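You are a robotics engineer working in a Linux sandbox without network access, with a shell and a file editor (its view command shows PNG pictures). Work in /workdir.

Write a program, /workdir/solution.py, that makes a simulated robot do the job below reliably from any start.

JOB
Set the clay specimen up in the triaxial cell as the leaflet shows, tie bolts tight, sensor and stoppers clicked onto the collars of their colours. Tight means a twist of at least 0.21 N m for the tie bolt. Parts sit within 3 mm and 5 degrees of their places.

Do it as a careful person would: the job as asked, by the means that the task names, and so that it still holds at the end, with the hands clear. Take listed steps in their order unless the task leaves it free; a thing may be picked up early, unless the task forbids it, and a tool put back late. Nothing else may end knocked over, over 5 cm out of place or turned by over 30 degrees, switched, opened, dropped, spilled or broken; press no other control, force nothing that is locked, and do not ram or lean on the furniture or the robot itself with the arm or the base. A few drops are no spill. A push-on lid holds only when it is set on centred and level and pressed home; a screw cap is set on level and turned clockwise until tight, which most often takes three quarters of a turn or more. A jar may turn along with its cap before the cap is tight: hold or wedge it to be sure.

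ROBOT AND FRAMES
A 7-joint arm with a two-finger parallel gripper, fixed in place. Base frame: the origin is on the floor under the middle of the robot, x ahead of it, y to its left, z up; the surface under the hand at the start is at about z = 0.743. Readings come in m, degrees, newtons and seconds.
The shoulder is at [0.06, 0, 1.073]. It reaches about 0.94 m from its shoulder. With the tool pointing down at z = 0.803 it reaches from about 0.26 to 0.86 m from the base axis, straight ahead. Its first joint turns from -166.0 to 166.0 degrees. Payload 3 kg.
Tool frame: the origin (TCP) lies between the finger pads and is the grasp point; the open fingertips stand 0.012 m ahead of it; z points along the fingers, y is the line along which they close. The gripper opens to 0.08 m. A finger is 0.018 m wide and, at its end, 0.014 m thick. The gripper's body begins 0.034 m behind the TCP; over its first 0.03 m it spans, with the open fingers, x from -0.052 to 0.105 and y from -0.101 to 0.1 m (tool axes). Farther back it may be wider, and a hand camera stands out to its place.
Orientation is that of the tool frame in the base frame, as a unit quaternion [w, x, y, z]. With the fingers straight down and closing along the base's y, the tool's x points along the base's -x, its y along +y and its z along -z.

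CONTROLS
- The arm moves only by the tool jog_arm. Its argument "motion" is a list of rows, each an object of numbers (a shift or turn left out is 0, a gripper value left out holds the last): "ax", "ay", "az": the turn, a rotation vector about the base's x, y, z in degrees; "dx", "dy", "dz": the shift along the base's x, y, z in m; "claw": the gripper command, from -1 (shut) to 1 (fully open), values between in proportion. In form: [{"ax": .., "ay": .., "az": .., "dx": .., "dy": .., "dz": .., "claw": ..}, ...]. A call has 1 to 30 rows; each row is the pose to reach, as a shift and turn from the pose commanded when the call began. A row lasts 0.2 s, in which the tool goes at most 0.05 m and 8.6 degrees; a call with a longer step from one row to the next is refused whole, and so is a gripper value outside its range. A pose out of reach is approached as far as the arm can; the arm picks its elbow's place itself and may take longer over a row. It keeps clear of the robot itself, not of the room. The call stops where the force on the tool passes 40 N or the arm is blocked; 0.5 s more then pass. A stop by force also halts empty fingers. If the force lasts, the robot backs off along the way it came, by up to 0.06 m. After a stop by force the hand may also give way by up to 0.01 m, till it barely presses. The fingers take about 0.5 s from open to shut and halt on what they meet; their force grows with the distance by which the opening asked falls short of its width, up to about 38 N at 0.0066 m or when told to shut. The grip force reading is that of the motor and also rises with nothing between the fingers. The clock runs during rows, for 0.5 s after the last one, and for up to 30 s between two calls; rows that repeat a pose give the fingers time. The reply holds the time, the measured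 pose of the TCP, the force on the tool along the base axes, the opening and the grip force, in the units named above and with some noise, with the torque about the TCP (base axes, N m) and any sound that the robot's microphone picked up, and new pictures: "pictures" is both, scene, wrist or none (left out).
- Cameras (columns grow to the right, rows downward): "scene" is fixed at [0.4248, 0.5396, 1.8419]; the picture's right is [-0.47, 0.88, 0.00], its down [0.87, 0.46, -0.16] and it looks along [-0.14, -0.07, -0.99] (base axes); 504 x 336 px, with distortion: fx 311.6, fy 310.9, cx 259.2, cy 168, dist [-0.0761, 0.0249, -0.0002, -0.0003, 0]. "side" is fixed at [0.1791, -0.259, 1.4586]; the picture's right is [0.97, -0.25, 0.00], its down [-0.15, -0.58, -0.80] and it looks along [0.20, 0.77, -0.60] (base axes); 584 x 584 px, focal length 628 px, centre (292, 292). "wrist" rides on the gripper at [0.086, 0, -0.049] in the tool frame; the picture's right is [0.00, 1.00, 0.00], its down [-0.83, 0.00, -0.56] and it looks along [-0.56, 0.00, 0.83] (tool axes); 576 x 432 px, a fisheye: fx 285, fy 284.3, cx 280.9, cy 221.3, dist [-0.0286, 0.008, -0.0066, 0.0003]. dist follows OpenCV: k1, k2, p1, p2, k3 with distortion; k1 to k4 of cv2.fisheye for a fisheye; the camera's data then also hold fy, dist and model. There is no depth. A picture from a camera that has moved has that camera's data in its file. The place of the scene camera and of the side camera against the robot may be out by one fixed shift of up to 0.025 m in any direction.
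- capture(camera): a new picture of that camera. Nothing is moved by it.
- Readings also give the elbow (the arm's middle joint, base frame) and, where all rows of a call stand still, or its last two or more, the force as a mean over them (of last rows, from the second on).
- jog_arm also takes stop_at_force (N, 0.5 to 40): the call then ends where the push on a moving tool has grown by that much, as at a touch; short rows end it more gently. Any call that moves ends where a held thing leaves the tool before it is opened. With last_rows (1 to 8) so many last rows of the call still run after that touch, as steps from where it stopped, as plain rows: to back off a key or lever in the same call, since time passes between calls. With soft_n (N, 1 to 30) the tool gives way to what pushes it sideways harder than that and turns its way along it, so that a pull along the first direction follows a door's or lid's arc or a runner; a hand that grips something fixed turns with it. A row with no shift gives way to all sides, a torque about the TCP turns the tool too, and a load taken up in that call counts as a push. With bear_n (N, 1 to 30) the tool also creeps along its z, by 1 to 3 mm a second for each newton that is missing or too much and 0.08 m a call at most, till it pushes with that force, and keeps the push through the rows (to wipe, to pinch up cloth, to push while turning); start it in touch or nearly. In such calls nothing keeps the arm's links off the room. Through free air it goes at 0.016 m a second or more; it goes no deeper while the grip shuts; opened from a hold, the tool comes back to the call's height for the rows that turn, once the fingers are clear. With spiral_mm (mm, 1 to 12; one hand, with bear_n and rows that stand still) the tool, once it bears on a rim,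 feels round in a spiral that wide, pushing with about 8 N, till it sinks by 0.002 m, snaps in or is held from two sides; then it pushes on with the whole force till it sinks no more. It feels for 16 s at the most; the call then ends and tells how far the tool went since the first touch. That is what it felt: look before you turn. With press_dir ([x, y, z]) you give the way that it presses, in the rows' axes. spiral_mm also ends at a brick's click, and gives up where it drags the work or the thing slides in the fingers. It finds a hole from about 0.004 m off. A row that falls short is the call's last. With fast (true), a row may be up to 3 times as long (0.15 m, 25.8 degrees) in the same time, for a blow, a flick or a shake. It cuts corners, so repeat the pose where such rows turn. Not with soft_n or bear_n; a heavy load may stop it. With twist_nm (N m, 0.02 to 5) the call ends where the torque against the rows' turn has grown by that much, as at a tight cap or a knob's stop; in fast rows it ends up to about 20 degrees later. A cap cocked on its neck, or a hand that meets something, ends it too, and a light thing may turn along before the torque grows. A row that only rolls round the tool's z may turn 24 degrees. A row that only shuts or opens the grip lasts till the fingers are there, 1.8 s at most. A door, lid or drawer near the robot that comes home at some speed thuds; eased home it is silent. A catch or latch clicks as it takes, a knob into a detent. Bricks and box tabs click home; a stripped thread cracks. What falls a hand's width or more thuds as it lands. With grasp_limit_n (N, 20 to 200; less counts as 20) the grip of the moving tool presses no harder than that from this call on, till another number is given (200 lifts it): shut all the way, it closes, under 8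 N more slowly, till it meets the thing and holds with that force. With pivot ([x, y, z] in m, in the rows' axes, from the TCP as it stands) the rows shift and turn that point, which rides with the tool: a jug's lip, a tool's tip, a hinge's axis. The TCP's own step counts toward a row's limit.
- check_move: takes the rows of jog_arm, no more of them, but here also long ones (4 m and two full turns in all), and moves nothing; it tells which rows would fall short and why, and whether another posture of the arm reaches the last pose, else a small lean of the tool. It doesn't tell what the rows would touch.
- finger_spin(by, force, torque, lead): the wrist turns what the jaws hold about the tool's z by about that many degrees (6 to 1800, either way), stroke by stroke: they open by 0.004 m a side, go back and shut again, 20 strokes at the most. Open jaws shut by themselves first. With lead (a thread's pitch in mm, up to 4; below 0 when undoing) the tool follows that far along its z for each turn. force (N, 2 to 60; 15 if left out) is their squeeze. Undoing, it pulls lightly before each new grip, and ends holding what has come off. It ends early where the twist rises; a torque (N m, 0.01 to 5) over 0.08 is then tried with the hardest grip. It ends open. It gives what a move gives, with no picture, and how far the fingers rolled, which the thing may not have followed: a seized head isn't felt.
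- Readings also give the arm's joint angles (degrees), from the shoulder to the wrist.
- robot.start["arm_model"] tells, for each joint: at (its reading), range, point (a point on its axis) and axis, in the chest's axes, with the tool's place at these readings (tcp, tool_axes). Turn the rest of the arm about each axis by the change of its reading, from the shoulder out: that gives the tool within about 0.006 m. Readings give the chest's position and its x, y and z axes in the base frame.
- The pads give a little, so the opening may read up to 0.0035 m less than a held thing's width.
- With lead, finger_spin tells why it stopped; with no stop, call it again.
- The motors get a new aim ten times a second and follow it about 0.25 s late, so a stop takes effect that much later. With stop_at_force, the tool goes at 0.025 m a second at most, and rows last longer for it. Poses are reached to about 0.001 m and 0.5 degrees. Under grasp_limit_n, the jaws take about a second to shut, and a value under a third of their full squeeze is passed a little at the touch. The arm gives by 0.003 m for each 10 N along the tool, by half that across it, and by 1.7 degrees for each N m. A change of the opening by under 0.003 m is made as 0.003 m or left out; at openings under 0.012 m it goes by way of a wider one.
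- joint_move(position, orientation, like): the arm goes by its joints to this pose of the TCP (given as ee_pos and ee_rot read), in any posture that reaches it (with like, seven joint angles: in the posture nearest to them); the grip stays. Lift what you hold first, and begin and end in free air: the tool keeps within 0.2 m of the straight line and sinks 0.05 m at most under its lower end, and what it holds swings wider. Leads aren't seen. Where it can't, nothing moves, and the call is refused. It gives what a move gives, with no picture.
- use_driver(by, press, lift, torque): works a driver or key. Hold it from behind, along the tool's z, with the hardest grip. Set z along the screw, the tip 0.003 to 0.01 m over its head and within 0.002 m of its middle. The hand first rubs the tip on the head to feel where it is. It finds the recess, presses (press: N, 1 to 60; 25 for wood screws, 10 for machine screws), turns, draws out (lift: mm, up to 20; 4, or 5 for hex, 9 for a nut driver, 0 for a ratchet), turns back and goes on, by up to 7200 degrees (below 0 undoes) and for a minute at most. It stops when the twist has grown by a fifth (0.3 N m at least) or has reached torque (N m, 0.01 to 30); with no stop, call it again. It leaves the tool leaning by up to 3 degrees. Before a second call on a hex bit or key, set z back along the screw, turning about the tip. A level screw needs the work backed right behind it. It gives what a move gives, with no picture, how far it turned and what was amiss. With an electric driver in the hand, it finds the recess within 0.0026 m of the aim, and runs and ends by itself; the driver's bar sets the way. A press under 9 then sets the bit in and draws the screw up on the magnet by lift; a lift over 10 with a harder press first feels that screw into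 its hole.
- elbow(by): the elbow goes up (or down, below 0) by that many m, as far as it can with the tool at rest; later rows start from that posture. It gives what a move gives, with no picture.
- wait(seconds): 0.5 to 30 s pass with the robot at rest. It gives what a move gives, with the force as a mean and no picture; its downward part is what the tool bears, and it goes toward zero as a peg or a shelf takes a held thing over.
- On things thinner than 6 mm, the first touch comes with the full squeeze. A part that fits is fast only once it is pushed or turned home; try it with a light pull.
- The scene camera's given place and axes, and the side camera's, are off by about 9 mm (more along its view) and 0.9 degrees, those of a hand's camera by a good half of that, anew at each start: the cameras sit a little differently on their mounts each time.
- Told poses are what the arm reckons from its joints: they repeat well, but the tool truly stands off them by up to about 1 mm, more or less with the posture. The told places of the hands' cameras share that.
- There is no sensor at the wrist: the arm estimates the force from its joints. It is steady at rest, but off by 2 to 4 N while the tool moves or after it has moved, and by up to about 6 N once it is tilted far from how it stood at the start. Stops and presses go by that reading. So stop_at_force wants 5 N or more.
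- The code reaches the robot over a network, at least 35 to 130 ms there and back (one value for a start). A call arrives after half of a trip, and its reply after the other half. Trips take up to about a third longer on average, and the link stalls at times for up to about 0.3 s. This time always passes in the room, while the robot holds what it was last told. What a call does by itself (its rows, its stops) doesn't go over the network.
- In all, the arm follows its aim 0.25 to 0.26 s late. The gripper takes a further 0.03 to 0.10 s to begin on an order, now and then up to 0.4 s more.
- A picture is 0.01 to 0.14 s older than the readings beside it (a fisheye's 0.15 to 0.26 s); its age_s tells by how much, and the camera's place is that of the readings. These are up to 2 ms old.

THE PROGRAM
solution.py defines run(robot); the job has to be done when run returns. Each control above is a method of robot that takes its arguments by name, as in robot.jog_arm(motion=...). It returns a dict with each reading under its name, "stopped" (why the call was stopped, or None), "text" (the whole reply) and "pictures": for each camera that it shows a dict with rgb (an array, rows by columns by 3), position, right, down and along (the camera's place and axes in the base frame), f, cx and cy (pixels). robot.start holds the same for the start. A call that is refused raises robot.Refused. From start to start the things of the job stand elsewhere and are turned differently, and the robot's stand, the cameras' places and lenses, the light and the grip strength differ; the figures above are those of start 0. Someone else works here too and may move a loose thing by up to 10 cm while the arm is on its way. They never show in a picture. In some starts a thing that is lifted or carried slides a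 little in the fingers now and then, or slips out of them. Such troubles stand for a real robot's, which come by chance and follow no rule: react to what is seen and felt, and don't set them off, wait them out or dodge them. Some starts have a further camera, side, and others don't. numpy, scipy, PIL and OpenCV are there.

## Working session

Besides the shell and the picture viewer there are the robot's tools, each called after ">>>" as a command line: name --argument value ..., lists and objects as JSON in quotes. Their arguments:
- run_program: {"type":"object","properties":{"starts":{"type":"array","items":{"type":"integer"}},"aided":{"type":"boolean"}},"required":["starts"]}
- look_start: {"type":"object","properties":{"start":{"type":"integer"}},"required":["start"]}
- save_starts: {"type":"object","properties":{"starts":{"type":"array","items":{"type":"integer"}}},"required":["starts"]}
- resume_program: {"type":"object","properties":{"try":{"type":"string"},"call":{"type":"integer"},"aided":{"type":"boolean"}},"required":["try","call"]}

Start 0 reads:
time_s: 0.0
ee_pos: [0.1601, 0.4759, 1.112]
ee_rot: [0.0, 0.0, 1.0, 0.0]
ft_force: [0.0, 0.0, 0.0]
wrist_torque: [0.0, 0.0, 0.0]
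finger_gap: 0.08
gripper_force: 0.0
joint angles: [77.7, -12.2, 0.4, 126.1, 0.1, 66.1, 78.1]
elbow: [0.062, 0.014, 1.3991]
chest position: [0.0, -0.0001, 1.073]
chest axes: [[1.0, 0.0001, 0.0], [-0.0001, 1.0, 0.0], [0.0, 0.0, 1.0]]
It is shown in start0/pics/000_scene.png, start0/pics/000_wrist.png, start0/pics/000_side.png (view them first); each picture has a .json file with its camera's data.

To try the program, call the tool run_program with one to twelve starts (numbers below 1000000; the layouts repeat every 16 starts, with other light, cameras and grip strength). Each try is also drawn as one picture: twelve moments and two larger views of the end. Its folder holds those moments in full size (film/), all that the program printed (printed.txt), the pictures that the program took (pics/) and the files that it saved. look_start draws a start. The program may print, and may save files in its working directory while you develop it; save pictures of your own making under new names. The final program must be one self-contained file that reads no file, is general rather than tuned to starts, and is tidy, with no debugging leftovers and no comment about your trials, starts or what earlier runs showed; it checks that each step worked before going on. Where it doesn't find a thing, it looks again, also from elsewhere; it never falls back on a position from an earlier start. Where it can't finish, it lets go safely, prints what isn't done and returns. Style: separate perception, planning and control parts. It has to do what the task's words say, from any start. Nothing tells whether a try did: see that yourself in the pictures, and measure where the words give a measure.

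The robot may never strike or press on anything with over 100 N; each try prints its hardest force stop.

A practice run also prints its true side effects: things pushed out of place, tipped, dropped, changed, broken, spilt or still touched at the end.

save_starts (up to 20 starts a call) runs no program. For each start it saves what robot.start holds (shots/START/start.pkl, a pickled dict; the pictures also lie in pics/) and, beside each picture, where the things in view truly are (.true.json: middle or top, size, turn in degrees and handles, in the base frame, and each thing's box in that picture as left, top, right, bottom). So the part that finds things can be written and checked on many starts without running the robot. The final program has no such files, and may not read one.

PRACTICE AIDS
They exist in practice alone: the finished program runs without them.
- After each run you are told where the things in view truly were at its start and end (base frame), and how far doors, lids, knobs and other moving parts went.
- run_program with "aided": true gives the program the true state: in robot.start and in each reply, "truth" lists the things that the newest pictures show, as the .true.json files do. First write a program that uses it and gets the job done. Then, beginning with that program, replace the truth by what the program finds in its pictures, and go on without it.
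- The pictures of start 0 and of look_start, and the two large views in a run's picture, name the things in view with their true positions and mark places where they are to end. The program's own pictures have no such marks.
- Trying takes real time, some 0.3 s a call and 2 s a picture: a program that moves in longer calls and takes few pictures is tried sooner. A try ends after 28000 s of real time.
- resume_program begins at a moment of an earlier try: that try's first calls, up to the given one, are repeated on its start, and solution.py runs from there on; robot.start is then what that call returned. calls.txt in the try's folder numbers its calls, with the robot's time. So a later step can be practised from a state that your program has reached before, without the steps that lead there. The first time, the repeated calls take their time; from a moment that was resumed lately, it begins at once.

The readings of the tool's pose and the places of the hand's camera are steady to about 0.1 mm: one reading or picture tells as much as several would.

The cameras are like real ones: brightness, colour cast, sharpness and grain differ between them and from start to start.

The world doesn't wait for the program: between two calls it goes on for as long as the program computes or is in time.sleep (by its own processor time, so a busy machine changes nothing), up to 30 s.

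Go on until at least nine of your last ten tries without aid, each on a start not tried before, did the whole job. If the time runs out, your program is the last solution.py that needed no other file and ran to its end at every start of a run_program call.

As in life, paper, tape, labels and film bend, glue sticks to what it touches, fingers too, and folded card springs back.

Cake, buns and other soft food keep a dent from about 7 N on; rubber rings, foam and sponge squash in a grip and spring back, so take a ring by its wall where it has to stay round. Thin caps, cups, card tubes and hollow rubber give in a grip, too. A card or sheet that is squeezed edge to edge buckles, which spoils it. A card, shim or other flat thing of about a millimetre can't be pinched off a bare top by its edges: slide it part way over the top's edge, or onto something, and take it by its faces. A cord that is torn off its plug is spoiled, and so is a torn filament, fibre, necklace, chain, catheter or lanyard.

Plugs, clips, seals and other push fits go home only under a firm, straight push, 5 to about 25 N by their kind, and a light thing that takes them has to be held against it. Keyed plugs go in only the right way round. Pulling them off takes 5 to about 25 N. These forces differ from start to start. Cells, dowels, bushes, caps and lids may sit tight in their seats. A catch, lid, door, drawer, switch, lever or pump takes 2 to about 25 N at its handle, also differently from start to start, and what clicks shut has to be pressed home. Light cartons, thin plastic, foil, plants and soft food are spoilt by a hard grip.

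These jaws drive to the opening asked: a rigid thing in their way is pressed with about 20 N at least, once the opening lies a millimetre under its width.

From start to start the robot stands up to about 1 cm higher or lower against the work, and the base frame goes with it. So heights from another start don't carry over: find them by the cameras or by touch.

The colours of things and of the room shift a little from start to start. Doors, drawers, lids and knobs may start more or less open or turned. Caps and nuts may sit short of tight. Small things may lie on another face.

```bash
cd /workdir; ls -laR . | head -50; for f in start0/pics/*.json; do echo $f; cat $f; echo; done; nproc; python3 -c "import cv2, scipy, numpy; print(cv2.__version__, scipy.__version__, numpy.__version__)"
```

```text
.:
total 16
drwxr-xr-x  4 agent agent 4096 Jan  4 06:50 .
drwxr-xr-x 22 root  root  4096 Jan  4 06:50 ..
drwxr-xr-x  2 agent agent 4096 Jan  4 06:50 pics
drwxr-xr-x  3 agent agent 4096 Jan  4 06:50 start0

./pics:
total 8
drwxr-xr-x 2 agent agent 4096 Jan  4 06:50 .
drwxr-xr-x 4 agent agent 4096 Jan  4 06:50 ..

./start0:
total 12
drwxr-xr-x 3 agent agent 4096 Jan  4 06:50 .
drwxr-xr-x 4 agent agent 4096 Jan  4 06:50 ..
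drwxr-xr-x 2 agent agent 4096 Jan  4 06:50 pics

./start0/pics:
total 1256
drwxr-xr-x 2 agent agent   4096 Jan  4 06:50 .
drwxr-xr-x 3 agent agent   4096 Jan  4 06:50 ..
-rw-r--r-- 1 agent agent    278 Jan  1  1970 000_scene.json
-rw-r--r-- 1 agent agent 241924 Jan  1  1970 000_scene.png
-rw-r--r-- 1 agent agent    197 Jan  1  1970 000_side.json
-rw-r--r-- 1 agent agent 584005 Jan  1  1970 000_side.png
-rw-r--r-- 1 agent agent    273 Jan  1  1970 000_wrist.json
-rw-r--r-- 1 agent agent 432771 Jan  1  1970 000_wrist.png
start0/pics/000_scene.json
{"position": [0.4248, 0.5396, 1.8419], "right": [-0.4657, 0.8849, 0.0], "down": [0.8736, 0.4598, -0.1595], "along": [-0.1411, -0.0743, -0.9872], "f": 311.6, "cx": 259.2, "cy": 168.0, "fy": 310.9, "dist": [-0.0761, 0.0249, -0.0002, -0.0003, 0], "model": "radial", "age_s": 0.053}
start0/pics/000_side.json
{"position": [0.1791, -0.259, 1.4586], "right": [0.9672, -0.2542, 0.0], "down": [-0.1537, -0.585, -0.7963], "along": [0.2024, 0.7702, -0.6049], "f": 627.8, "cx": 292.0, "cy": 292.0, "age_s": 0.097}
start0/pics/000_wrist.json
{"position": [0.0748, 0.4751, 1.1602], "right": [-0.0003, 1.0, -0.0007], "down": [0.8267, 0.0006, 0.5626], "along": [0.5626, -0.0004, -0.8267], "f": 285.0, "cx": 280.9, "cy": 221.3, "fy": 284.3, "dist": [-0.0286, 0.008, -0.0066, 0.0003], "model": "fisheye", "age_s": 0.228}
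2
4.12.0 1.16.1 2.3.5
```

View /workdir/start0/pics/000_scene.png

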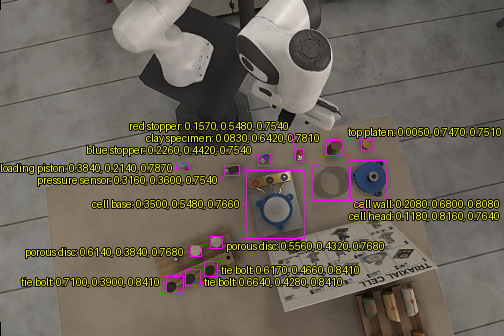

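View /workdir/start0/pics/000_wrist.png

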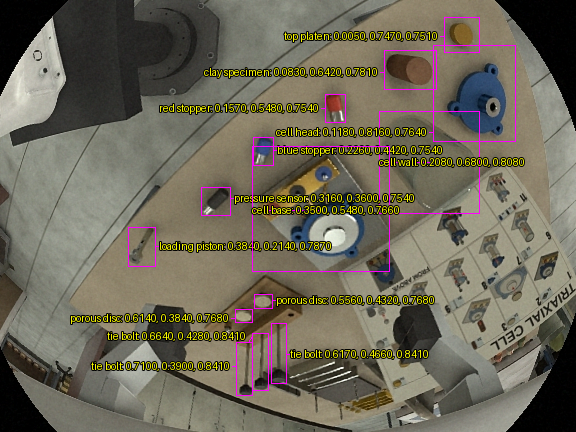

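View /workdir/start0/pics/000_side.png

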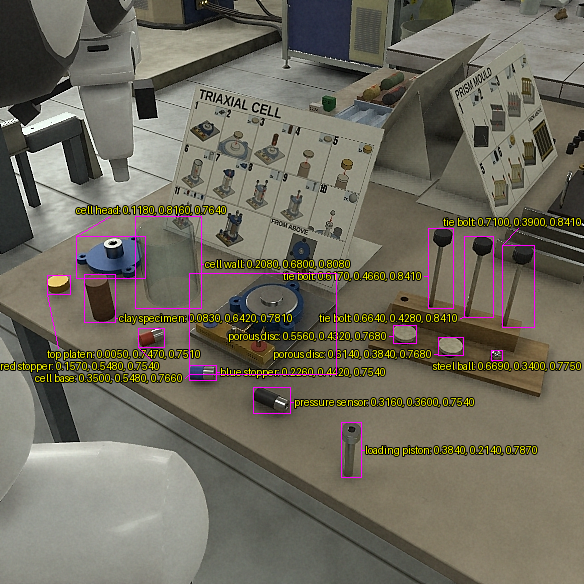

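>>> save_starts --starts '[0,1,2,3,4,5,6,7,8,9,10,11,12,13,14,15]'

```text
shots/0: start.pkl, pics/000_scene.true.json, pics/000_wrist.true.json, pics/000_side.true.json
shots/1: start.pkl, pics/000_scene.true.json, pics/000_wrist.true.json, pics/000_side.true.json
shots/2: start.pkl, pics/000_scene.true.json, pics/000_wrist.true.json, pics/000_side.true.json
shots/3: start.pkl, pics/000_scene.true.json, pics/000_wrist.true.json, pics/000_side.true.json
shots/4: start.pkl, pics/000_scene.true.json, pics/000_wrist.true.json, pics/000_side.true.json
shots/5: start.pkl, pics/000_scene.true.json, pics/000_wrist.true.json, pics/000_side.true.json
shots/6: start.pkl, pics/000_scene.true.json, pics/000_wrist.true.json, pics/000_side.true.json
shots/7: start.pkl, pics/000_scene.true.json, pics/000_wrist.true.json, pics/000_side.true.json
shots/8: start.pkl, pics/000_scene.true.json, pics/000_wrist.true.json, pics/000_side.true.json
shots/9: start.pkl, pics/000_scene.true.json, pics/000_wrist.true.json, pics/000_side.true.json
shots/10: start.pkl, pics/000_scene.true.json, pics/000_wrist.true.json, pics/000_side.true.json
shots/11: start.pkl, pics/000_scene.true.json, pics/000_wrist.true.json, pics/000_side.true.json
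shots/12: start.pkl, pics/000_scene.true.json, pics/000_wrist.true.json, pics/000_side.true.json
shots/13: start.pkl, pics/000_scene.true.json, pics/000_wrist.true.json, pics/000_side.true.json
shots/14: start.pkl, pics/000_scene.true.json, pics/000_wrist.true.json, pics/000_side.true.json
shots/15: start.pkl, pics/000_scene.true.json, pics/000_wrist.true.json, pics/000_side.true.json
```

```bash
cd /workdir; ls -R shots | head -40; cat shots/0/pics/*wrist*.true.json
```

```text
shots:
0
1
10
11
12
13
14
15
2
3
4
5
6
7
8
9

shots/0:
pics
start.pkl

shots/0/pics:
000_scene.json
000_scene.png
000_scene.true.json
000_side.json
000_side.png
000_side.true.json
000_wrist.json
000_wrist.png
000_wrist.true.json

shots/1:
pics
start.pkl

shots/1/pics:
000_scene.json
000_scene.png
{"time_s": 0.0, "things": [{"name": "porous disc", "centre": [0.556, 0.432, 0.768], "size": [0.038, 0.038, 0.006], "yaw": 51.0, "tilt": 0, "foot_top_z": [0.765, 0.771], "box": [254, 294, 272, 308]}, {"name": "clay specimen", "centre": [0.083, 0.642, 0.781], "size": [0.038, 0.038, 0.076], "yaw": 117.0, "tilt": 0, "foot_top_z": [0.743, 0.819], "box": [384, 50, 436, 89]}, {"name": "porous disc", "centre": [0.614, 0.384, 0.768], "size": [0.038, 0.038, 0.006], "yaw": 51.0, "tilt": 0, "foot_top_z": [0.765, 0.771], "box": [235, 309, 252, 322]}, {"name": "top platen", "centre": [0.005, 0.747, 0.751], "size": [0.038, 0.038, 0.016], "yaw": 106.0, "tilt": 0, "foot_top_z": [0.743, 0.759], "box": [444, 17, 479, 52]}, {"name": "cell wall", "centre": [0.208, 0.68, 0.808], "size": [0.1, 0.1, 0.13], "yaw": -30.0, "tilt": 0, "foot_top_z": [0.743, 0.873], "box": [379, 111, 479, 213]}, {"name": "cell head", "centre": [0.118, 0.816, 0.764], "size": [0.132, 0.13, 0.042], "yaw": -39.0, "tilt": 0, "foot_top_z": [0.743, 0.785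], "box": [433, 45, 515, 141]}, {"name": "loading piston", "centre": [0.384, 0.214, 0.787], "size": [0.024, 0.024, 0.089], "yaw": 72.0, "tilt": 0, "foot_top_z": [0.743, 0.832], "box": [128, 227, 155, 266]}, {"name": "steel ball", "centre": [0.669, 0.34, 0.775], "size": [0.016, 0.016, 0.016], "yaw": 51.0, "tilt": 0, "foot_top_z": [0.767, 0.783]}, {"name": "tie bolt", "centre": [0.617, 0.466, 0.841], "size": [0.028, 0.028, 0.176], "yaw": 51.0, "tilt": 1, "foot_top_z": [0.752, 0.929], "box": [271, 323, 286, 383]}, {"name": "tie bolt", "centre": [0.664, 0.428, 0.841], "size": [0.028, 0.028, 0.176], "yaw": 51.0, "tilt": 1, "foot_top_z": [0.752, 0.929], "box": [252, 333, 268, 390]}, {"name": "tie bolt", "centre": [0.71, 0.39, 0.841], "size": [0.028, 0.028, 0.176], "yaw": 51.0, "tilt": 1, "foot_top_z": [0.752, 0.929], "box": [236, 342, 252, 395]}, {"name": "blue stopper", "centre": [0.226, 0.442, 0.754], "size": [0.022, 0.022, 0.038], "yaw": -19.0, "tilt": 90, "foot_top_z": [0.743, 0.765], "box": [253, 137, 273, 165]}, {"name": "pressure sensor", "centre": [0.316, 0.36, 0.754], "size": [0.022, 0.022, 0.052], "yaw": -45.0, "tilt": 90, "foot_top_z": [0.743, 0.765], "box": [201, 187, 230, 215]}, {"name": "red stopper", "centre": [0.157, 0.548, 0.754], "size": [0.022, 0.022, 0.038], "yaw": 16.0, "tilt": 90, "foot_top_z": [0.743, 0.765], "box": [325, 94, 345, 122]}, {"name": "cell base", "centre": [0.35, 0.548, 0.766], "size": [0.16, 0.207, 0.046], "yaw": -50.0, "tilt": 0, "foot_top_z": [0.743, 0.789], "box": [252, 146, 389, 271]}]}
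```

```bash
cd /workdir; cat > /tmp/a.py <<'E'
import pickle, json, glob, numpy as np
s=pickle.load(open('shots/0/start.pkl','rb'))
for k,v in s.items():
    if k=='pictures':
        for c,p in v.items(): print(c,{a:(b if a!='rgb' else b.shape) for a,b in p.items()})
    else: print(k,v)
for i in range(16):
    s=pickle.load(open(f'shots/{i}/start.pkl','rb'))
    print('==',i,s['ee_pos'],s['ee_rot'],s['joint angles'],list(s['pictures']), s['pictures']['scene']['position'],s['pictures']['scene']['rgb'].shape,s['pictures']['scene']['f'],s['pictures']['wrist']['f'],s['pictures']['wrist']['rgb'].shape)
    seen={}
    for f in glob.glob(f'shots/{i}/pics/*.true.json'):
        for t in json.load(open(f))['things']:
            seen[(t['name'],tuple(t['centre']))]=t
    for k in sorted(seen):
        t=seen[k]; print('   ',t['name'],t['centre'],t['size'],t['yaw'],t['tilt'],t['foot_top_z'],{a:b for a,b in t.items() if a not in('name','centre','size','yaw','tilt','foot_top_z','box')})
E
python3 /tmp/a.py > /tmp/a.txt; head -90 /tmp/a.txt; grep == /tmp/a.txt; grep "cell base" /tmp/a.txt
```

```text
stopped None
text time_s: 0.0
ee_pos: [0.1601, 0.4759, 1.112]
ee_rot: [0.0, 0.0, 1.0, 0.0]
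ft_force: [0.0, 0.0, 0.0]
wrist_torque: [0.0, 0.0, 0.0]
finger_gap: 0.08
gripper_force: 0.0
joint angles: [77.7, -12.2, 0.4, 126.1, 0.1, 66.1, 78.1]
elbow: [0.062, 0.014, 1.3991]
chest position: [0.0, -0.0001, 1.073]
chest axes: [[1.0, 0.0001, 0.0], [-0.0001, 1.0, 0.0], [0.0, 0.0, 1.0]]
time_s 0.0
ee_pos [0.1601, 0.4759, 1.112]
ee_rot [0.0, 0.0, 1.0, 0.0]
ft_force [0.0, 0.0, 0.0]
wrist_torque [0.0, 0.0, 0.0]
finger_gap 0.08
gripper_force 0.0
joint angles [77.7, -12.2, 0.4, 126.1, 0.1, 66.1, 78.1]
elbow [0.062, 0.014, 1.3991]
chest position [0.0, -0.0001, 1.073]
chest axes [[1.0, 0.0001, 0.0], [-0.0001, 1.0, 0.0], [0.0, 0.0, 1.0]]
scene {'position': array([0.4248, 0.5396, 1.8419]), 'right': array([-0.4657,  0.8849,  0.    ]), 'down': array([ 0.8736,  0.4598, -0.1595]), 'along': array([-0.1411, -0.0743, -0.9872]), 'f': 311.6, 'cx': 259.2, 'cy': 168.0, 'fy': 310.9, 'dist': array([-0.0761,  0.0249, -0.0002, -0.0003,  0.    ]), 'model': 'radial', 'age_s': 0.053, 'rgb': (336, 504, 3)}
wrist {'position': array([0.0748, 0.4751, 1.1602]), 'right': array([-3.e-04,  1.e+00, -7.e-04]), 'down': array([8.267e-01, 6.000e-04, 5.626e-01]), 'along': array([ 5.626e-01, -4.000e-04, -8.267e-01]), 'f': 285.0, 'cx': 280.9, 'cy': 221.3, 'fy': 284.3, 'dist': array([-0.0286,  0.008 , -0.0066,  0.0003]), 'model': 'fisheye', 'age_s': 0.228, 'rgb': (432, 576, 3)}
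side {'position': array([ 0.1791, -0.259 ,  1.4586]), 'right': array([ 0.9672, -0.2542,  0.    ]), 'down': array([-0.1537, -0.585 , -0.7963]), 'along': array([ 0.2024,  0.7702, -0.6049]), 'f': 627.8, 'cx': 292.0, 'cy': 292.0, 'age_s': 0.097, 'rgb': (584, 584, 3)}
arm_model {'at': [77.73, -12.19, 0.38, 126.15, 0.08, 66.05, 78.05], 'range': [[-164.0, 164.0], [-99.0, 99.0], [-164.0, 164.0], [6.0, 174.0], [-164.0, 164.0], [-33.0, 179.0], [-209.0, 119.0]], 'point': [[0.06, 0.0, 0.0], [0.06, 0.0, 0.0], [0.0458, -0.0652, 0.3089], [0.0624, 0.0137, 0.3263], [0.1418, 0.3898, 0.2458], [0.1418, 0.3898, 0.2458], [0.16, 0.4759, 0.1388]], 'axis': [[0.0, 0.0, 1.0], [-0.9772, 0.2125, 0.0], [-0.0449, -0.2064, 0.9774], [-0.9785, 0.2062, -0.0014], [0.189, 0.8941, -0.406], [-0.9784, 0.2068, -0.0001], [0.0001, -0.0002, -1.0]], 'slides': [False, False, False, False, False, False, False], 'tcp': [0.16, 0.4759, 0.0388], 'tool_axes': [[-1.0, -0.0002, -0.0001], [-0.0002, 1.0, -0.0002], [0.0001, -0.0002, -1.0]]}
== 0 [0.1601, 0.4759, 1.112] [0.0, 0.0, 1.0, 0.0] [77.7, -12.2, 0.4, 126.1, 0.1, 66.1, 78.1] ['scene', 'wrist', 'side'] [0.4248 0.5396 1.8419] (336, 504, 3) 311.6 285.0 (432, 576, 3)
    blue stopper [0.226, 0.442, 0.754] [0.022, 0.022, 0.038] -19.0 90 [0.743, 0.765] {}
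    cell base [0.35, 0.548, 0.766] [0.16, 0.207, 0.046] -50.0 0 [0.743, 0.789] {}
    cell head [0.118, 0.816, 0.764] [0.132, 0.13, 0.042] -39.0 0 [0.743, 0.785] {}
    cell wall [0.208, 0.68, 0.808] [0.1, 0.1, 0.13] -30.0 0 [0.743, 0.873] {}
    clay specimen [0.083, 0.642, 0.781] [0.038, 0.038, 0.076] 117.0 0 [0.743, 0.819] {}
    loading piston [0.384, 0.214, 0.787] [0.024, 0.024, 0.089] 72.0 0 [0.743, 0.832] {}
    porous disc [0.556, 0.432, 0.768] [0.038, 0.038, 0.006] 51.0 0 [0.765, 0.771] {}
    porous disc [0.614, 0.384, 0.768] [0.038, 0.038, 0.006] 51.0 0 [0.765, 0.771] {}
    pressure sensor [0.316, 0.36, 0.754] [0.022, 0.022, 0.052] -45.0 90 [0.743, 0.765] {}
    red stopper [0.157, 0.548, 0.754] [0.022, 0.022, 0.038] 16.0 90 [0.743, 0.765] {}
    steel ball [0.669, 0.34, 0.775] [0.016, 0.016, 0.016] 51.0 0 [0.767, 0.783] {}
    tie bolt [0.617, 0.466, 0.841] [0.028, 0.028, 0.176] 51.0 1 [0.752, 0.929] {}
    tie bolt [0.664, 0.428, 0.841] [0.028, 0.028, 0.176] 51.0 1 [0.752, 0.929] {}
    tie bolt [0.71, 0.39, 0.841] [0.028, 0.028, 0.176] 51.0 1 [0.752, 0.929] {}
    top platen [0.005, 0.747, 0.751] [0.038, 0.038, 0.016] 106.0 0 [0.743, 0.759] {}
== 1 [0.33, -0.2488, 1.0569] [0.0, 0.0, 1.0, 0.001] [-24.5, -32.8, -17.2, 151.4, -10.6, 60.7, -33.8] ['scene', 'wrist', 'side'] [0.3517 0.0275 1.8131] (336, 504, 3) 421.9 285.0 (432, 576, 3)
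    blue stopper [0.54, -0.006, 0.743] [0.022, 0.022, 0.038] 63.0 90 [0.732, 0.754] {}
    cell head [0.64, 0.355, 0.753] [0.132, 0.13, 0.042] 91.0 0 [0.732, 0.774] {}
    cell wall [0.784, 0.209, 0.797] [0.1, 0.1, 0.13] 156.0 0 [0.732, 0.862] {}
    clay specimen [0.599, 0.224, 0.77] [0.038, 0.038, 0.076] 172.0 0 [0.732, 0.808] {}
    loading piston [0.513, -0.183, 0.777] [0.024, 0.024, 0.089] 55.0 0 [0.732, 0.821] {}
    porous disc [0.732, -0.29, 0.757] [0.038, 0.038, 0.006] -11.0 0 [0.754, 0.76] {}
    porous disc [0.746, -0.217, 0.757] [0.038, 0.038, 0.006] -11.0 0 [0.754, 0.76] {}
    pressure sensor [0.496, -0.266, 0.743] [0.022, 0.022, 0.052] 0.0 90 [0.732, 0.754] {}
    red stopper [0.661, -0.172, 0.743] [0.022, 0.022, 0.038] 151.0 90 [0.732, 0.754] {}
    steel ball [0.718, -0.359, 0.764] [0.016, 0.016, 0.016] -11.0 0 [0.756, 0.772] {}
    tie bolt [0.782, -0.372, 0.83] [0.028, 0.028, 0.176] -11.0 1 [0.742, 0.918] {}
    tie bolt [0.794, -0.313, 0.83] [0.028, 0.028, 0.176] -11.0 1 [0.742, 0.918] {}
    tie bolt [0.805, -0.254, 0.83] [0.028, 0.028, 0.176] -11.0 1 [0.742, 0.918] {}
    top platen [0.844, 0.339, 0.74] [0.038, 0.038, 0.016] -160.0 0 [0.732, 0.748] {}
== 2 [0.3885, 0.1325, 1.1198] [0.0, 0.0, 1.0, 0.0] [20.2, -36.9, 1.5, 146.1, 0.9, 70.7, 21.1] ['scene', 'wrist', 'side'] [0.1326 0.5571 1.7831] (336, 504, 3) 292.5 285.0 (432, 576, 3)
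    blue stopper [0.477, 0.31, 0.742] [0.022, 0.022, 0.038] -85.0 90 [0.731, 0.753] {}
    cell head [0.254, 0.734, 0.752] [0.132, 0.13, 0.042] 23.0 0 [0.731, 0.773] {}
    cell wall [0.46, 0.64, 0.796] [0.1, 0.1, 0.13] -129.0 0 [0.731, 0.861] {}
    clay specimen [0.393, 0.783, 0.769] [0.038, 0.038, 0.076] -135.0 0 [0.731, 0.807] {}
    loading piston [0.723, 0.062, 0.786] [0.024, 0.024, 0.089] 116.0 0 [0.741, 0.83] {}
    porous disc [0.672, 0.273, 0.756] [0.038, 0.038, 0.006] 8.0 0 [0.753, 0.76] {}
    porous disc [0.682, 0.199, 0.756] [0.038, 0.038, 0.006] 8.0 0 [0.753, 0.76] {}
    pressure sensor [0.536, 0.346, 0.742] [0.022, 0.022, 0.052] -151.0 90 [0.731, 0.753] {}
    red stopper [0.534, 0.188, 0.742] [0.022, 0.022, 0.038] 43.0 90 [0.731, 0.753] {}
    steel ball [0.691, 0.129, 0.764] [0.016, 0.016, 0.016] 8.0 0 [0.756, 0.772] {}
    tie bolt [0.74, 0.257, 0.829] [0.028, 0.028, 0.176] 8.0 1 [0.741, 0.918] {}
    tie bolt [0.748, 0.197, 0.829] [0.028, 0.028, 0.176] 8.0 1 [0.741, 0.918] {}
    tie bolt [0.756, 0.138, 0.829] [0.028, 0.028, 0.176] 8.0 1 [0.741, 0.918] {}
    top platen [0.375, 0.533, 0.739] [0.038, 0.038, 0.016] -112.0 0 [0.731, 0.747] {}
== 3 [0.3967, 0.1054, 1.0793] [0.0, 0.0, 1.0, 0.0] [17.0, -35.6, 0.3, 151.3, 0.2, 64.4, 17.2] ['scene', 'wrist', 'side'] [0.3937 0.5211 1.8371] (336, 504, 3) 305.4 285.0 (432, 576, 3)
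    blue stopper [0.455, 0.342, 0.756] [0.022, 0.022, 0.038] 55.0 90 [0.745, 0.767] {}
    cell head [0.114, 0.84, 0.766] [0.132, 0.13, 0.042] -143.0 0 [0.745, 0.787] {}
    cell wall [0.265, 0.731, 0.81] [0.1, 0.1, 0.13] -135.0 0 [0.745, 0.875] {}
    clay specimen [0.274, 0.433, 0.783] [0.038, 0.038, 0.076] 114.0 0 [0.745, 0.821] {}
    loading piston [0.428, 0.413, 0.79] [0.024, 0.024, 0.089] 75.0 0 [0.745, 0.834] {}
    porous disc [0.565, 0.464, 0.771] [0.038, 0.038, 0.006] 40.0 0 [0.767, 0.774] {}
    porous disc [0.613, 0.407, 0.771] [0.038, 0.038, 0.006] 40.0 0 [0.767, 0.774] {}
    pressure sensor [0.362, 0.311, 0.756] [0.022, 0.022, 0.052] 167.0 90 [0.745, 0.767] {}
    red stopper [0.481, 0.204, 0.756] [0.022, 0.022, 0.038] 83.0 90 [0.745, 0.767] {}
    steel ball [0.658, 0.353, 0.778] [0.016, 0.016, 0.016] 40.0 0 [0.77, 0.786] {}
    tie bolt [0.631, 0.487, 0.844] [0.028, 0.028, 0.176] 40.0 1 [0.755, 0.932] {}
    tie bolt [0.67, 0.441, 0.844] [0.028, 0.028, 0.176] 40.0 1 [0.755, 0.932] {}
    tie bolt [0.708, 0.395, 0.844] [0.028, 0.028, 0.176] 40.0 1 [0.755, 0.932] {}
    top platen [0.203, 0.649, 0.753] [0.038, 0.038, 0.016] -148.0 0 [0.745, 0.761] {}
== 4 [0.4005, 0.0903, 1.0802] [0.0, 0.0, 1.0, 0.0] [14.8, -35.8, 0.1, 151.2, 0.0, 64.6, 14.8] ['scene', 'wrist', 'side'] [-0.0563  0.4729  1.8051] (336, 504, 3) 341.2 285.0 (432, 576, 3)
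    blue stopper [0.476, 0.539, 0.75] [0.022, 0.022, 0.038] 113.0 90 [0.739, 0.761] {}
== 0 [0.1601, 0.4759, 1.112] [0.0, 0.0, 1.0, 0.0] [77.7, -12.2, 0.4, 126.1, 0.1, 66.1, 78.1] ['scene', 'wrist', 'side'] [0.4248 0.5396 1.8419] (336, 504, 3) 311.6 285.0 (432, 576, 3)
== 1 [0.33, -0.2488, 1.0569] [0.0, 0.0, 1.0, 0.001] [-24.5, -32.8, -17.2, 151.4, -10.6, 60.7, -33.8] ['scene', 'wrist', 'side'] [0.3517 0.0275 1.8131] (336, 504, 3) 421.9 285.0 (432, 576, 3)
== 2 [0.3885, 0.1325, 1.1198] [0.0, 0.0, 1.0, 0.0] [20.2, -36.9, 1.5, 146.1, 0.9, 70.7, 21.1] ['scene', 'wrist', 'side'] [0.1326 0.5571 1.7831] (336, 504, 3) 292.5 285.0 (432, 576, 3)
== 3 [0.3967, 0.1054, 1.0793] [0.0, 0.0, 1.0, 0.0] [17.0, -35.6, 0.3, 151.3, 0.2, 64.4, 17.2] ['scene', 'wrist', 'side'] [0.3937 0.5211 1.8371] (336, 504, 3) 305.4 285.0 (432, 576, 3)
== 4 [0.4005, 0.0903, 1.0802] [0.0, 0.0, 1.0, 0.0] [14.8, -35.8, 0.1, 151.2, 0.0, 64.6, 14.8] ['scene', 'wrist', 'side'] [-0.0563  0.4729  1.8051] (336, 504, 3) 341.2 285.0 (432, 576, 3)
== 5 [0.3454, 0.441, 1.0869] [0.001, 0.0, 1.0, 0.001] [56.8, -4.5, 0.3, 121.5, 0.0, 62.9, 57.0] ['scene', 'wrist', 'side'] [-0.1578  0.5172  1.7854] (336, 504, 3) 296.7 285.0 (432, 576, 3)
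== 6 [0.2227, -0.3273, 1.1328] [0.002, 0.001, 1.0, -0.001] [-62.1, -35.1, -1.3, 143.0, -0.7, 71.9, -62.9] ['scene', 'wrist', 'side'] [0.253  0.0241 1.813 ] (336, 504, 3) 421.9 285.0 (432, 576, 3)
== 7 [0.3501, 0.3357, 1.0904] [0.0, 0.0, 1.0, 0.0] [48.9, -18.8, 0.2, 135.9, 0.1, 62.9, 49.2] ['scene', 'wrist', 'side'] [0.6567 0.5182 1.7876] (336, 504, 3) 355.6 285.0 (432, 576, 3)
== 8 [0.4034, 0.0786, 1.0859] [0.001, 0.0, 1.0, 0.001] [12.7, -36.2, 0.1, 150.7, 0.1, 65.4, 12.8] ['scene', 'wrist', 'side'] [0.0968 0.3422 1.817 ] (336, 504, 3) 333.2 285.0 (432, 576, 3)
== 9 [0.0331, 0.4397, 1.1481] [-0.001, 0.0, 1.0, 0.0] [55.3, -25.9, 32.7, 129.2, 14.3, 73.4, 81.3] ['scene', 'wrist', 'side'] [0.1623 0.4157 1.8602] (336, 504, 3) 421.9 285.0 (432, 576, 3)
== 10 [0.4573, 0.0415, 1.1111] [0.0, 0.0, 1.0, 0.0] [4.8, -27.9, 1.1, 140.7, 0.5, 67.2, 5.5] ['scene', 'wrist', 'side'] [0.5132 0.3894 1.7814] (336, 504, 3) 291.5 285.0 (432, 576, 3)
== 11 [0.3935, 0.12, 1.1056] [0.001, 0.002, 1.0, 0.002] [18.2, -36.5, 1.2, 148.0, 1.0, 68.4, 19.0] ['scene', 'wrist', 'side'] [0.0741 0.4744 1.7998] (336, 504, 3) 320.6 285.0 (432, 576, 3)
== 12 [0.22, 0.4256, 1.0874] [0.0, 0.0, 1.0, 0.0] [69.0, -16.7, 0.3, 134.3, 0.1, 62.4, 69.3] ['scene', 'wrist', 'side'] [0.23   0.6687 1.8285] (336, 504, 3) 407.4 285.0 (432, 576, 3)
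== 13 [0.3591, 0.3546, 1.1276] [0.0, 0.0, 1.0, 0.0] [48.6, -16.7, 1.2, 128.3, 0.4, 68.4, 49.6] ['scene', 'wrist', 'side'] [0.5948 0.3444 1.8778] (336, 504, 3) 353.0 285.0 (432, 576, 3)
== 14 [0.3567, 0.3969, 1.1422] [0.0, 0.0, 1.0, 0.0] [53.1, -11.5, 0.1, 120.9, 0.0, 70.5, 53.2] ['scene', 'wrist', 'side'] [0.629  0.4529 2.1276] (336, 504, 3) 414.0 285.0 (432, 576, 3)
== 15 [0.4469, 0.1065, 1.0489] [0.001, 0.001, 1.0, 0.001] [13.4, -24.2, 1.9, 147.1, 1.0, 57.0, 14.7] ['scene', 'wrist', 'side'] [0.0891 0.2713 1.7881] (336, 504, 3) 421.9 285.0 (432, 576, 3)
    cell base [0.35, 0.548, 0.766] [0.16, 0.207, 0.046] -50.0 0 [0.743, 0.789] {}
    cell base [0.222, 0.626, 0.76] [0.16, 0.207, 0.046] -32.0 0 [0.737, 0.783] {}
    cell base [0.428, 0.483, 0.757] [0.16, 0.207, 0.046] -57.0 0 [0.734, 0.78] {}
    cell base [0.693, -0.059, 0.773] [0.16, 0.207, 0.046] -120.0 0 [0.75, 0.796] {}
    cell base [0.181, 0.542, 0.769] [0.16, 0.207, 0.046] -32.0 0 [0.746, 0.792] {}
    cell base [0.599, 0.315, 0.769] [0.16, 0.207, 0.046] -86.0 0 [0.746, 0.792] {}
    cell base [0.362, 0.586, 0.762] [0.16, 0.207, 0.046] -50.0 0 [0.739, 0.785] {}
```

```bash
cd /workdir; mkdir -p tmp; python3 -c "
import pickle, numpy as np, cv2
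for cam,n in (('scene',4),):
    ims=[cv2.resize(pickle.load(open(f'shots/{i}/start.pkl','rb'))['pictures'][cam]['rgb'],(504,336)) for i in range(16)]
    cv2.imwrite(f'tmp/all_{cam}.png',np.vstack([np.hstack(ims[i*4:i*4+4]) for i in range(4)])[:,:,::-1])
"
```

```text
(no output)
```

View /workdir/tmp/all_scene.png

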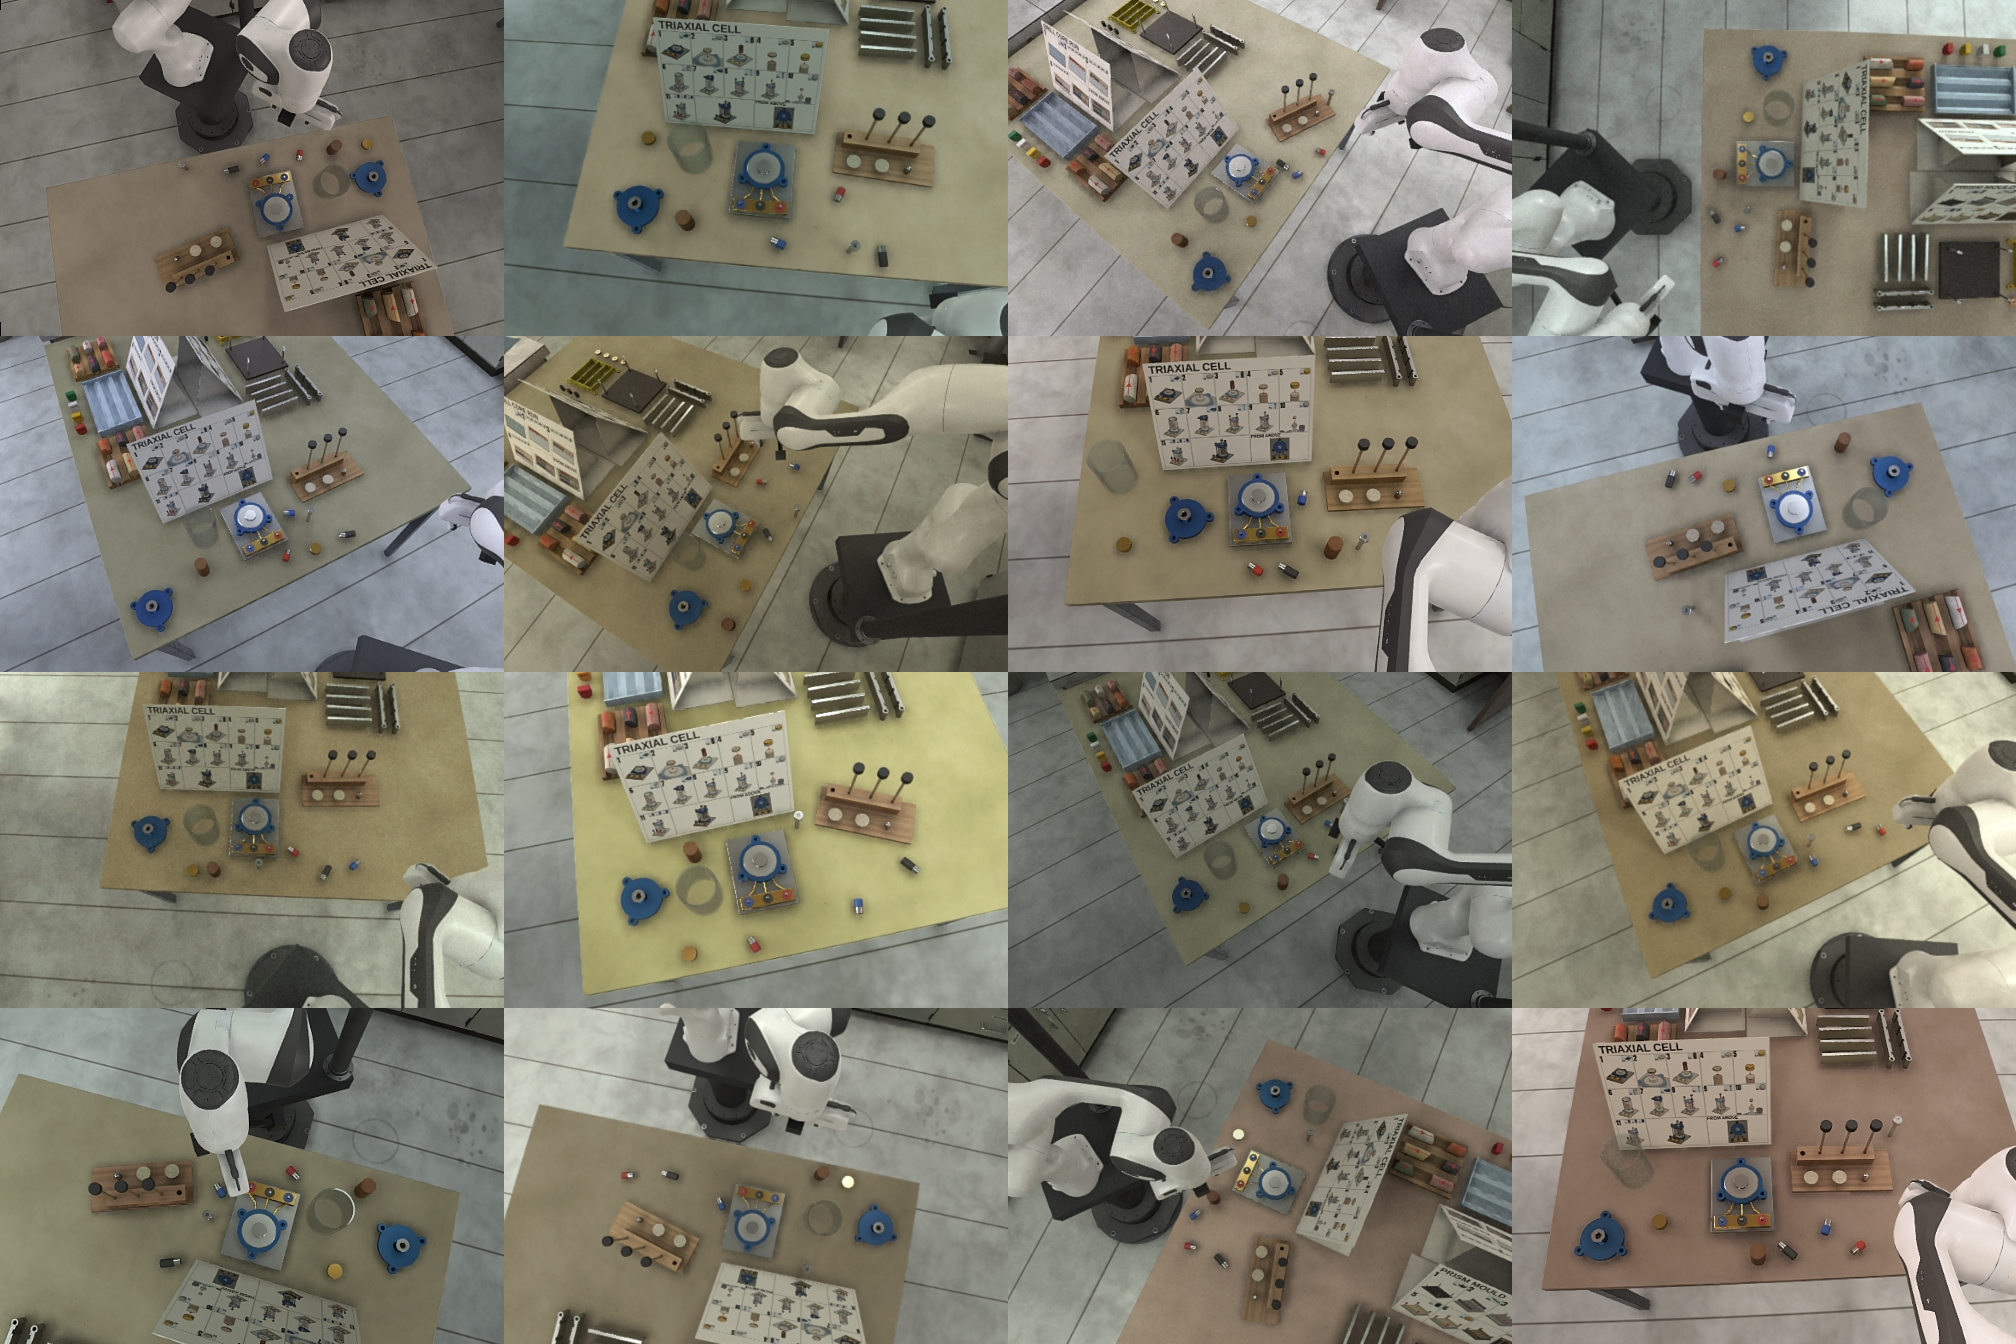

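```bash
cd /workdir; cat > geo.py <<'E'
import numpy as np, cv2
from scipy.spatial.transform import Rotation as Rot
class Cam:
    def __init__(s,p):
        s.rgb=p.get('rgb'); s.pos=np.array(p['position'],float)
        R=np.array([p['right'],p['down'],p['along']],float).T
        u,_,v=np.linalg.svd(R); s.R=u@v
        s.fx=p['f']; s.fy=p.get('fy',p['f']); s.cx=p['cx']; s.cy=p['cy']
        s.dist=np.array(p.get('dist',[0,0,0,0,0]),float); s.fish=p.get('model')=='fisheye'
        s.K=np.array([[s.fx,0,s.cx],[0,s.fy,s.cy],[0,0,1]])
    def project(s,P):
        q=(np.asarray(P,float)-s.pos)@s.R
        x,y,z=q[...,0],q[...,1],q[...,2]; k=s.dist
        if s.fish:
            r=np.hypot(x,y)+1e-12; t=np.arctan2(r,z); t2=t*t
            d=t*(1+t2*(k[0]+t2*(k[1]+t2*(k[2]+t2*k[3]))))/r
            a,b=x*d,y*d
        else:
            x=x/z;y=y/z;r2=x*x+y*y;d=1+r2*(k[0]+r2*(k[1]+r2*k[4]))
            a=x*d+2*k[2]*x*y+k[3]*(r2+2*x*x); b=y*d+k[2]*(r2+2*y*y)+2*k[3]*x*y
        return np.stack([s.fx*a+s.cx,s.fy*b+s.cy],-1)
    def ray(s,uv):
        uv=np.asarray(uv,float); p=uv.reshape(-1,1,2)
        n=cv2.fisheye.undistortPoints(p,s.K,s.dist) if s.fish else cv2.undistortPoints(p,s.K,s.dist)
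        d=np.c_[n.reshape(-1,2),np.ones(len(p))]@s.R.T
        d/=np.linalg.norm(d,axis=1,keepdims=True)
        return d.reshape(uv.shape[:-1]+(3,))
    def on_plane(s,uv,z):
        d=s.ray(uv); return s.pos+d*((z-s.pos[2])/d[...,2])[...,None]
E
python3 -c "
from geo import *
import pickle
s=pickle.load(open('shots/0/start.pkl','rb'))
c=Cam(s['pictures']['scene']); d=Cam(s['pictures']['side'])
print(c.on_plane([[270,257],[404,218]],0.745))
def tri(a,b):
    A=np.zeros((3,3));B=np.zeros(3)
    for cam,uv in((c,a),(d,b)):
        r=cam.ray(uv);M=np.eye(3)-np.outer(r,r);A+=M;B+=M@cam.pos
    return np.linalg.solve(A,B)
print(tri([437,267],[196,85]),tri([278,311],[384,122]))
"; grep -v == /tmp/a.txt | awk '{print $1,$2}' | sort | uniq -c; grep -E "piston|platen|specimen|stopper|sensor" /tmp/a.txt | sort | cut -c1-110 | awk '{print $1,$2,$3,$4,$5,$9,$10}' | column -c 200
```

```text
[[0.52493838 0.63416511 0.745     ]
 [0.18835848 0.99401175 0.745     ]]
[0.31810387 1.01194209 1.02279116] [0.59689296 0.68819108 1.04496362]
      1 arm_model {'at':
     16 blue stopper
      7 cell base
     16 cell head
     16 cell wall
      1 chest axes
      1 chest axes:
      1 chest position
      1 chest position:
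     16 clay specimen
      1 ee_pos [0.1601,
      1 ee_pos: [0.1601,
      1 ee_rot [0.0,
      1 ee_rot: [0.0,
      1 elbow [0.062,
      1 elbow: [0.062,
      1 finger_gap 0.08
      1 finger_gap: 0.08
      1 ft_force [0.0,
      1 ft_force: [0.0,
      1 gripper_force 0.0
      1 gripper_force: 0.0
      1 joint angles
      1 joint angles:
     16 loading piston
      3 parts holder
     32 porous disc
     16 pressure sensor
     16 red stopper
      1 scene {'position':
      1 side {'position':
     16 steel ball
      1 stopped None
      1 text time_s:
     48 tie bolt
      1 time_s 0.0
     16 top platen
      1 wrist {'position':
      1 wrist_torque [0.0,
      1 wrist_torque: [0.0,bash: column: command not found
```

```bash
cd /workdir; grep -E "holder" /tmp/a.txt; grep -E "piston|platen|specimen|stopper|sensor" /tmp/a.txt | sort | awk '{print $1,$3,$4,$5,$9,$10}' | paste - - - ; cat > ctl.py <<'E'
class Arm:
    def __init__(s,robot):
        s.r=robot; s.last=robot.start; s.sync()
    def sync(s):
        s.p=np.array(s.last['ee_pos'],float); q=s.last['ee_rot']; s.R=Rot.from_quat([q[1],q[2],q[3],q[0]])
    def move(s,p,R=None,claw=None,step=0.04,pics=None,hold=0,**kw):
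        R=s.R if R is None else R; p=np.array(p,float)
        while True:
            d=p-s.p; w=(R*s.R.inv()).as_rotvec(degrees=True)
            n=max(1,int(np.ceil(max(np.linalg.norm(d)/step,np.linalg.norm(w)/8))))
            m=min(n,30-hold)
            rows=[]
            for i in list(range(1,m+1))+[m]*hold:
                t=i/n; row=dict(zip(('dx','dy','dz','ax','ay','az'),map(float,np.r_[d*t,w*t])))
                if claw is not None: row['claw']=claw
                rows.append(row)
            s.last=s.r.jog_arm(motion=rows,**kw)
            if s.last['stopped']:
                print('STOP',s.last['text']); s.sync(); return s.last
            s.p=s.p+d*m/n; s.R=Rot.from_rotvec(w*m/n,degrees=True)*s.R
            if m==n: return s.last
def down(yaw,pitch=0):
    # yaw: direction in which the camera looks
    return Rot.from_euler('z',yaw,degrees=True)*Rot.from_euler('y',180-pitch,degrees=True)
E
cat geo.py ctl.py > solution.py; cat >> solution.py <<'E'
import pickle,os
def run(robot):
    print(os.getcwd(), os.listdir('.'))
    a=Arm(robot)
    A=np.array([0.525,0.634,0.745]);B=np.array([0.22,0.97,0.745]);C=np.array([0.597,0.688,1.045])
    u=(A-B); v=C-A; v-=u*(u@v)/(u@u)
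    n=np.cross(u,v); n/=np.linalg.norm(n)
    yaw=np.degrees(np.arctan2(-n[1],-n[0])); print(n,yaw)
    R=down(yaw,30)
    a.move([0.25,0.55,1.1],R)
    def look(su,sv,dist):
        c=B+u*su+v*sv+n*dist+np.array([0,0,0.02])
        a.move(c-R.apply([0.086,0,-0.049]),R,hold=2)
        print(a.p,a.last['text']); robot.capture(camera='wrist')
    look(.5,.5,.3)
    for sv,us in((.72,(.2,.4,.6,.8)),(.42,(.8,.6,.4,.2)),(.2,(.2,.45,.7))):
        for su in us: look(su,sv,0.15)
    look(.5,.5,.3)
E
```

```text
    parts holder [0.538, 0.569, 0.76] [0.27, 0.12, 0.045] -30.0 0 [0.737, 0.782] {}
    parts holder [0.456, 0.356, 0.768] [0.27, 0.12, 0.045] -12.0 0 [0.746, 0.791] {}
    parts holder [0.605, 0.349, 0.753] [0.27, 0.12, 0.045] -56.0 0 [0.73, 0.775] {}
blue [0.226, 0.442, 0.754] -19.0 90	blue [0.26, 0.428, 0.757] -75.0 90	blue [0.294, 0.372, 0.745] 13.0 90
blue [0.358, 0.317, 0.75] 103.0 90	blue [0.401, 0.34, 0.741] 24.0 90	blue [0.443, 0.303, 0.741] 14.0 90
blue [0.443, 0.34, 0.761] -146.0 90	blue [0.455, 0.342, 0.756] 55.0 90	blue [0.47, 0.344, 0.748] 55.0 90
blue [0.476, 0.539, 0.75] 113.0 90	blue [0.477, 0.31, 0.742] -85.0 90	blue [0.478, 0.238, 0.748] -6.0 90
blue [0.526, -0.204, 0.761] 174.0 90	blue [0.54, -0.006, 0.743] 63.0 90	blue [0.576, -0.351, 0.76] -49.0 90
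blue [0.577, 0.201, 0.757] -140.0 90	clay [-0.1, 0.535, 0.784] -118.0 0	clay [-0.117, 0.62, 0.775] -64.0 0
clay [0.083, 0.642, 0.781] 117.0 0	clay [0.155, 0.564, 0.775] -145.0 0	clay [0.194, 0.739, 0.777] 139.0 0
clay [0.208, 0.571, 0.772] 5.0 0	clay [0.242, 0.497, 0.768] 13.0 0	clay [0.274, 0.433, 0.783] 114.0 0
clay [0.286, 0.407, 0.768] 177.0 0	clay [0.322, 0.778, 0.788] -51.0 0	clay [0.337, 0.396, 0.777] -66.0 0
clay [0.393, 0.783, 0.769] -135.0 0	clay [0.403, 0.477, 0.784] -63.0 0	clay [0.412, -0.317, 0.787] 30.0 0
clay [0.586, 0.099, 0.788] 26.0 0	clay [0.599, 0.224, 0.77] 172.0 0	loading [0.253, 0.366, 0.782] 62.0 0
loading [0.26, 0.467, 0.781] 43.0 0	loading [0.284, 0.775, 0.784] 138.0 0	loading [0.304, 0.493, 0.79] -42.0 0
loading [0.38, -0.382, 0.793] -47.0 0	loading [0.384, 0.214, 0.787] 72.0 0	loading [0.428, 0.413, 0.79] 75.0 0
loading [0.455, 0.358, 0.775] -88.0 0	loading [0.473, 0.471, 0.784] -1.0 0	loading [0.502, -0.283, 0.794] 90.0 0
loading [0.513, -0.183, 0.777] 55.0 0	loading [0.545, 0.592, 0.794] 21.0 0	loading [0.691, 0.502, 0.791] -130.0 0
loading [0.723, 0.062, 0.786] 116.0 0	loading [0.778, 0.286, 0.775] 81.0 0	loading [0.806, 0.312, 0.778] 73.0 0
pressure [0.182, 0.475, 0.748] -158.0 90	pressure [0.316, 0.36, 0.754] -45.0 90	pressure [0.339, 0.355, 0.741] 81.0 90
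pressure [0.362, 0.311, 0.756] 167.0 90	pressure [0.392, 0.294, 0.748] -169.0 90	pressure [0.43, 0.572, 0.757] 171.0 90
pressure [0.438, -0.196, 0.76] 24.0 90	pressure [0.452, -0.111, 0.761] -78.0 90	pressure [0.462, 0.33, 0.75] 118.0 90
pressure [0.474, 0.112, 0.745] -175.0 90	pressure [0.496, -0.266, 0.743] 0.0 90	pressure [0.533, 0.018, 0.757] -92.0 90
pressure [0.534, 0.331, 0.75] 15.0 90	pressure [0.535, 0.203, 0.741] 113.0 90	pressure [0.536, 0.346, 0.742] -151.0 90
pressure [0.614, 0.277, 0.761] -97.0 90	red [0.061, 0.438, 0.757] 116.0 90	red [0.157, 0.548, 0.754] 16.0 90
red [0.214, 0.513, 0.761] 66.0 90	red [0.326, 0.503, 0.75] 0.0 90	red [0.377, 0.418, 0.748] 95.0 90
red [0.405, 0.484, 0.748] -100.0 90	red [0.439, 0.211, 0.741] 159.0 90	red [0.444, 0.181, 0.745] -34.0 90
red [0.448, 0.259, 0.75] 55.0 90	red [0.481, 0.204, 0.756] 83.0 90	red [0.49, -0.132, 0.76] 19.0 90
red [0.528, -0.048, 0.761] -169.0 90	red [0.533, 0.105, 0.741] 29.0 90	red [0.534, 0.188, 0.742] 43.0 90
red [0.571, -0.114, 0.757] 111.0 90	red [0.661, -0.172, 0.743] 151.0 90	top [0.005, 0.747, 0.751] 106.0 0
top [0.007, 0.563, 0.745] 133.0 0	top [0.037, 0.712, 0.754] -117.0 0	top [0.106, 0.636, 0.758] 151.0 0
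top [0.109, 0.62, 0.745] 157.0 0	top [0.167, 0.563, 0.747] -4.0 0	top [0.203, 0.649, 0.753] -148.0 0
top [0.225, 0.669, 0.738] -170.0 0	top [0.264, 0.623, 0.738] -159.0 0	top [0.375, 0.533, 0.739] -112.0 0
top [0.379, 0.42, 0.747] 32.0 0	top [0.402, 0.568, 0.754] -79.0 0	top [0.437, 0.287, 0.742] 47.0 0
top [0.668, 0.233, 0.758] 82.0 0	top [0.743, 0.106, 0.757] -164.0 0	top [0.844, 0.339, 0.74] -160.0 0
```

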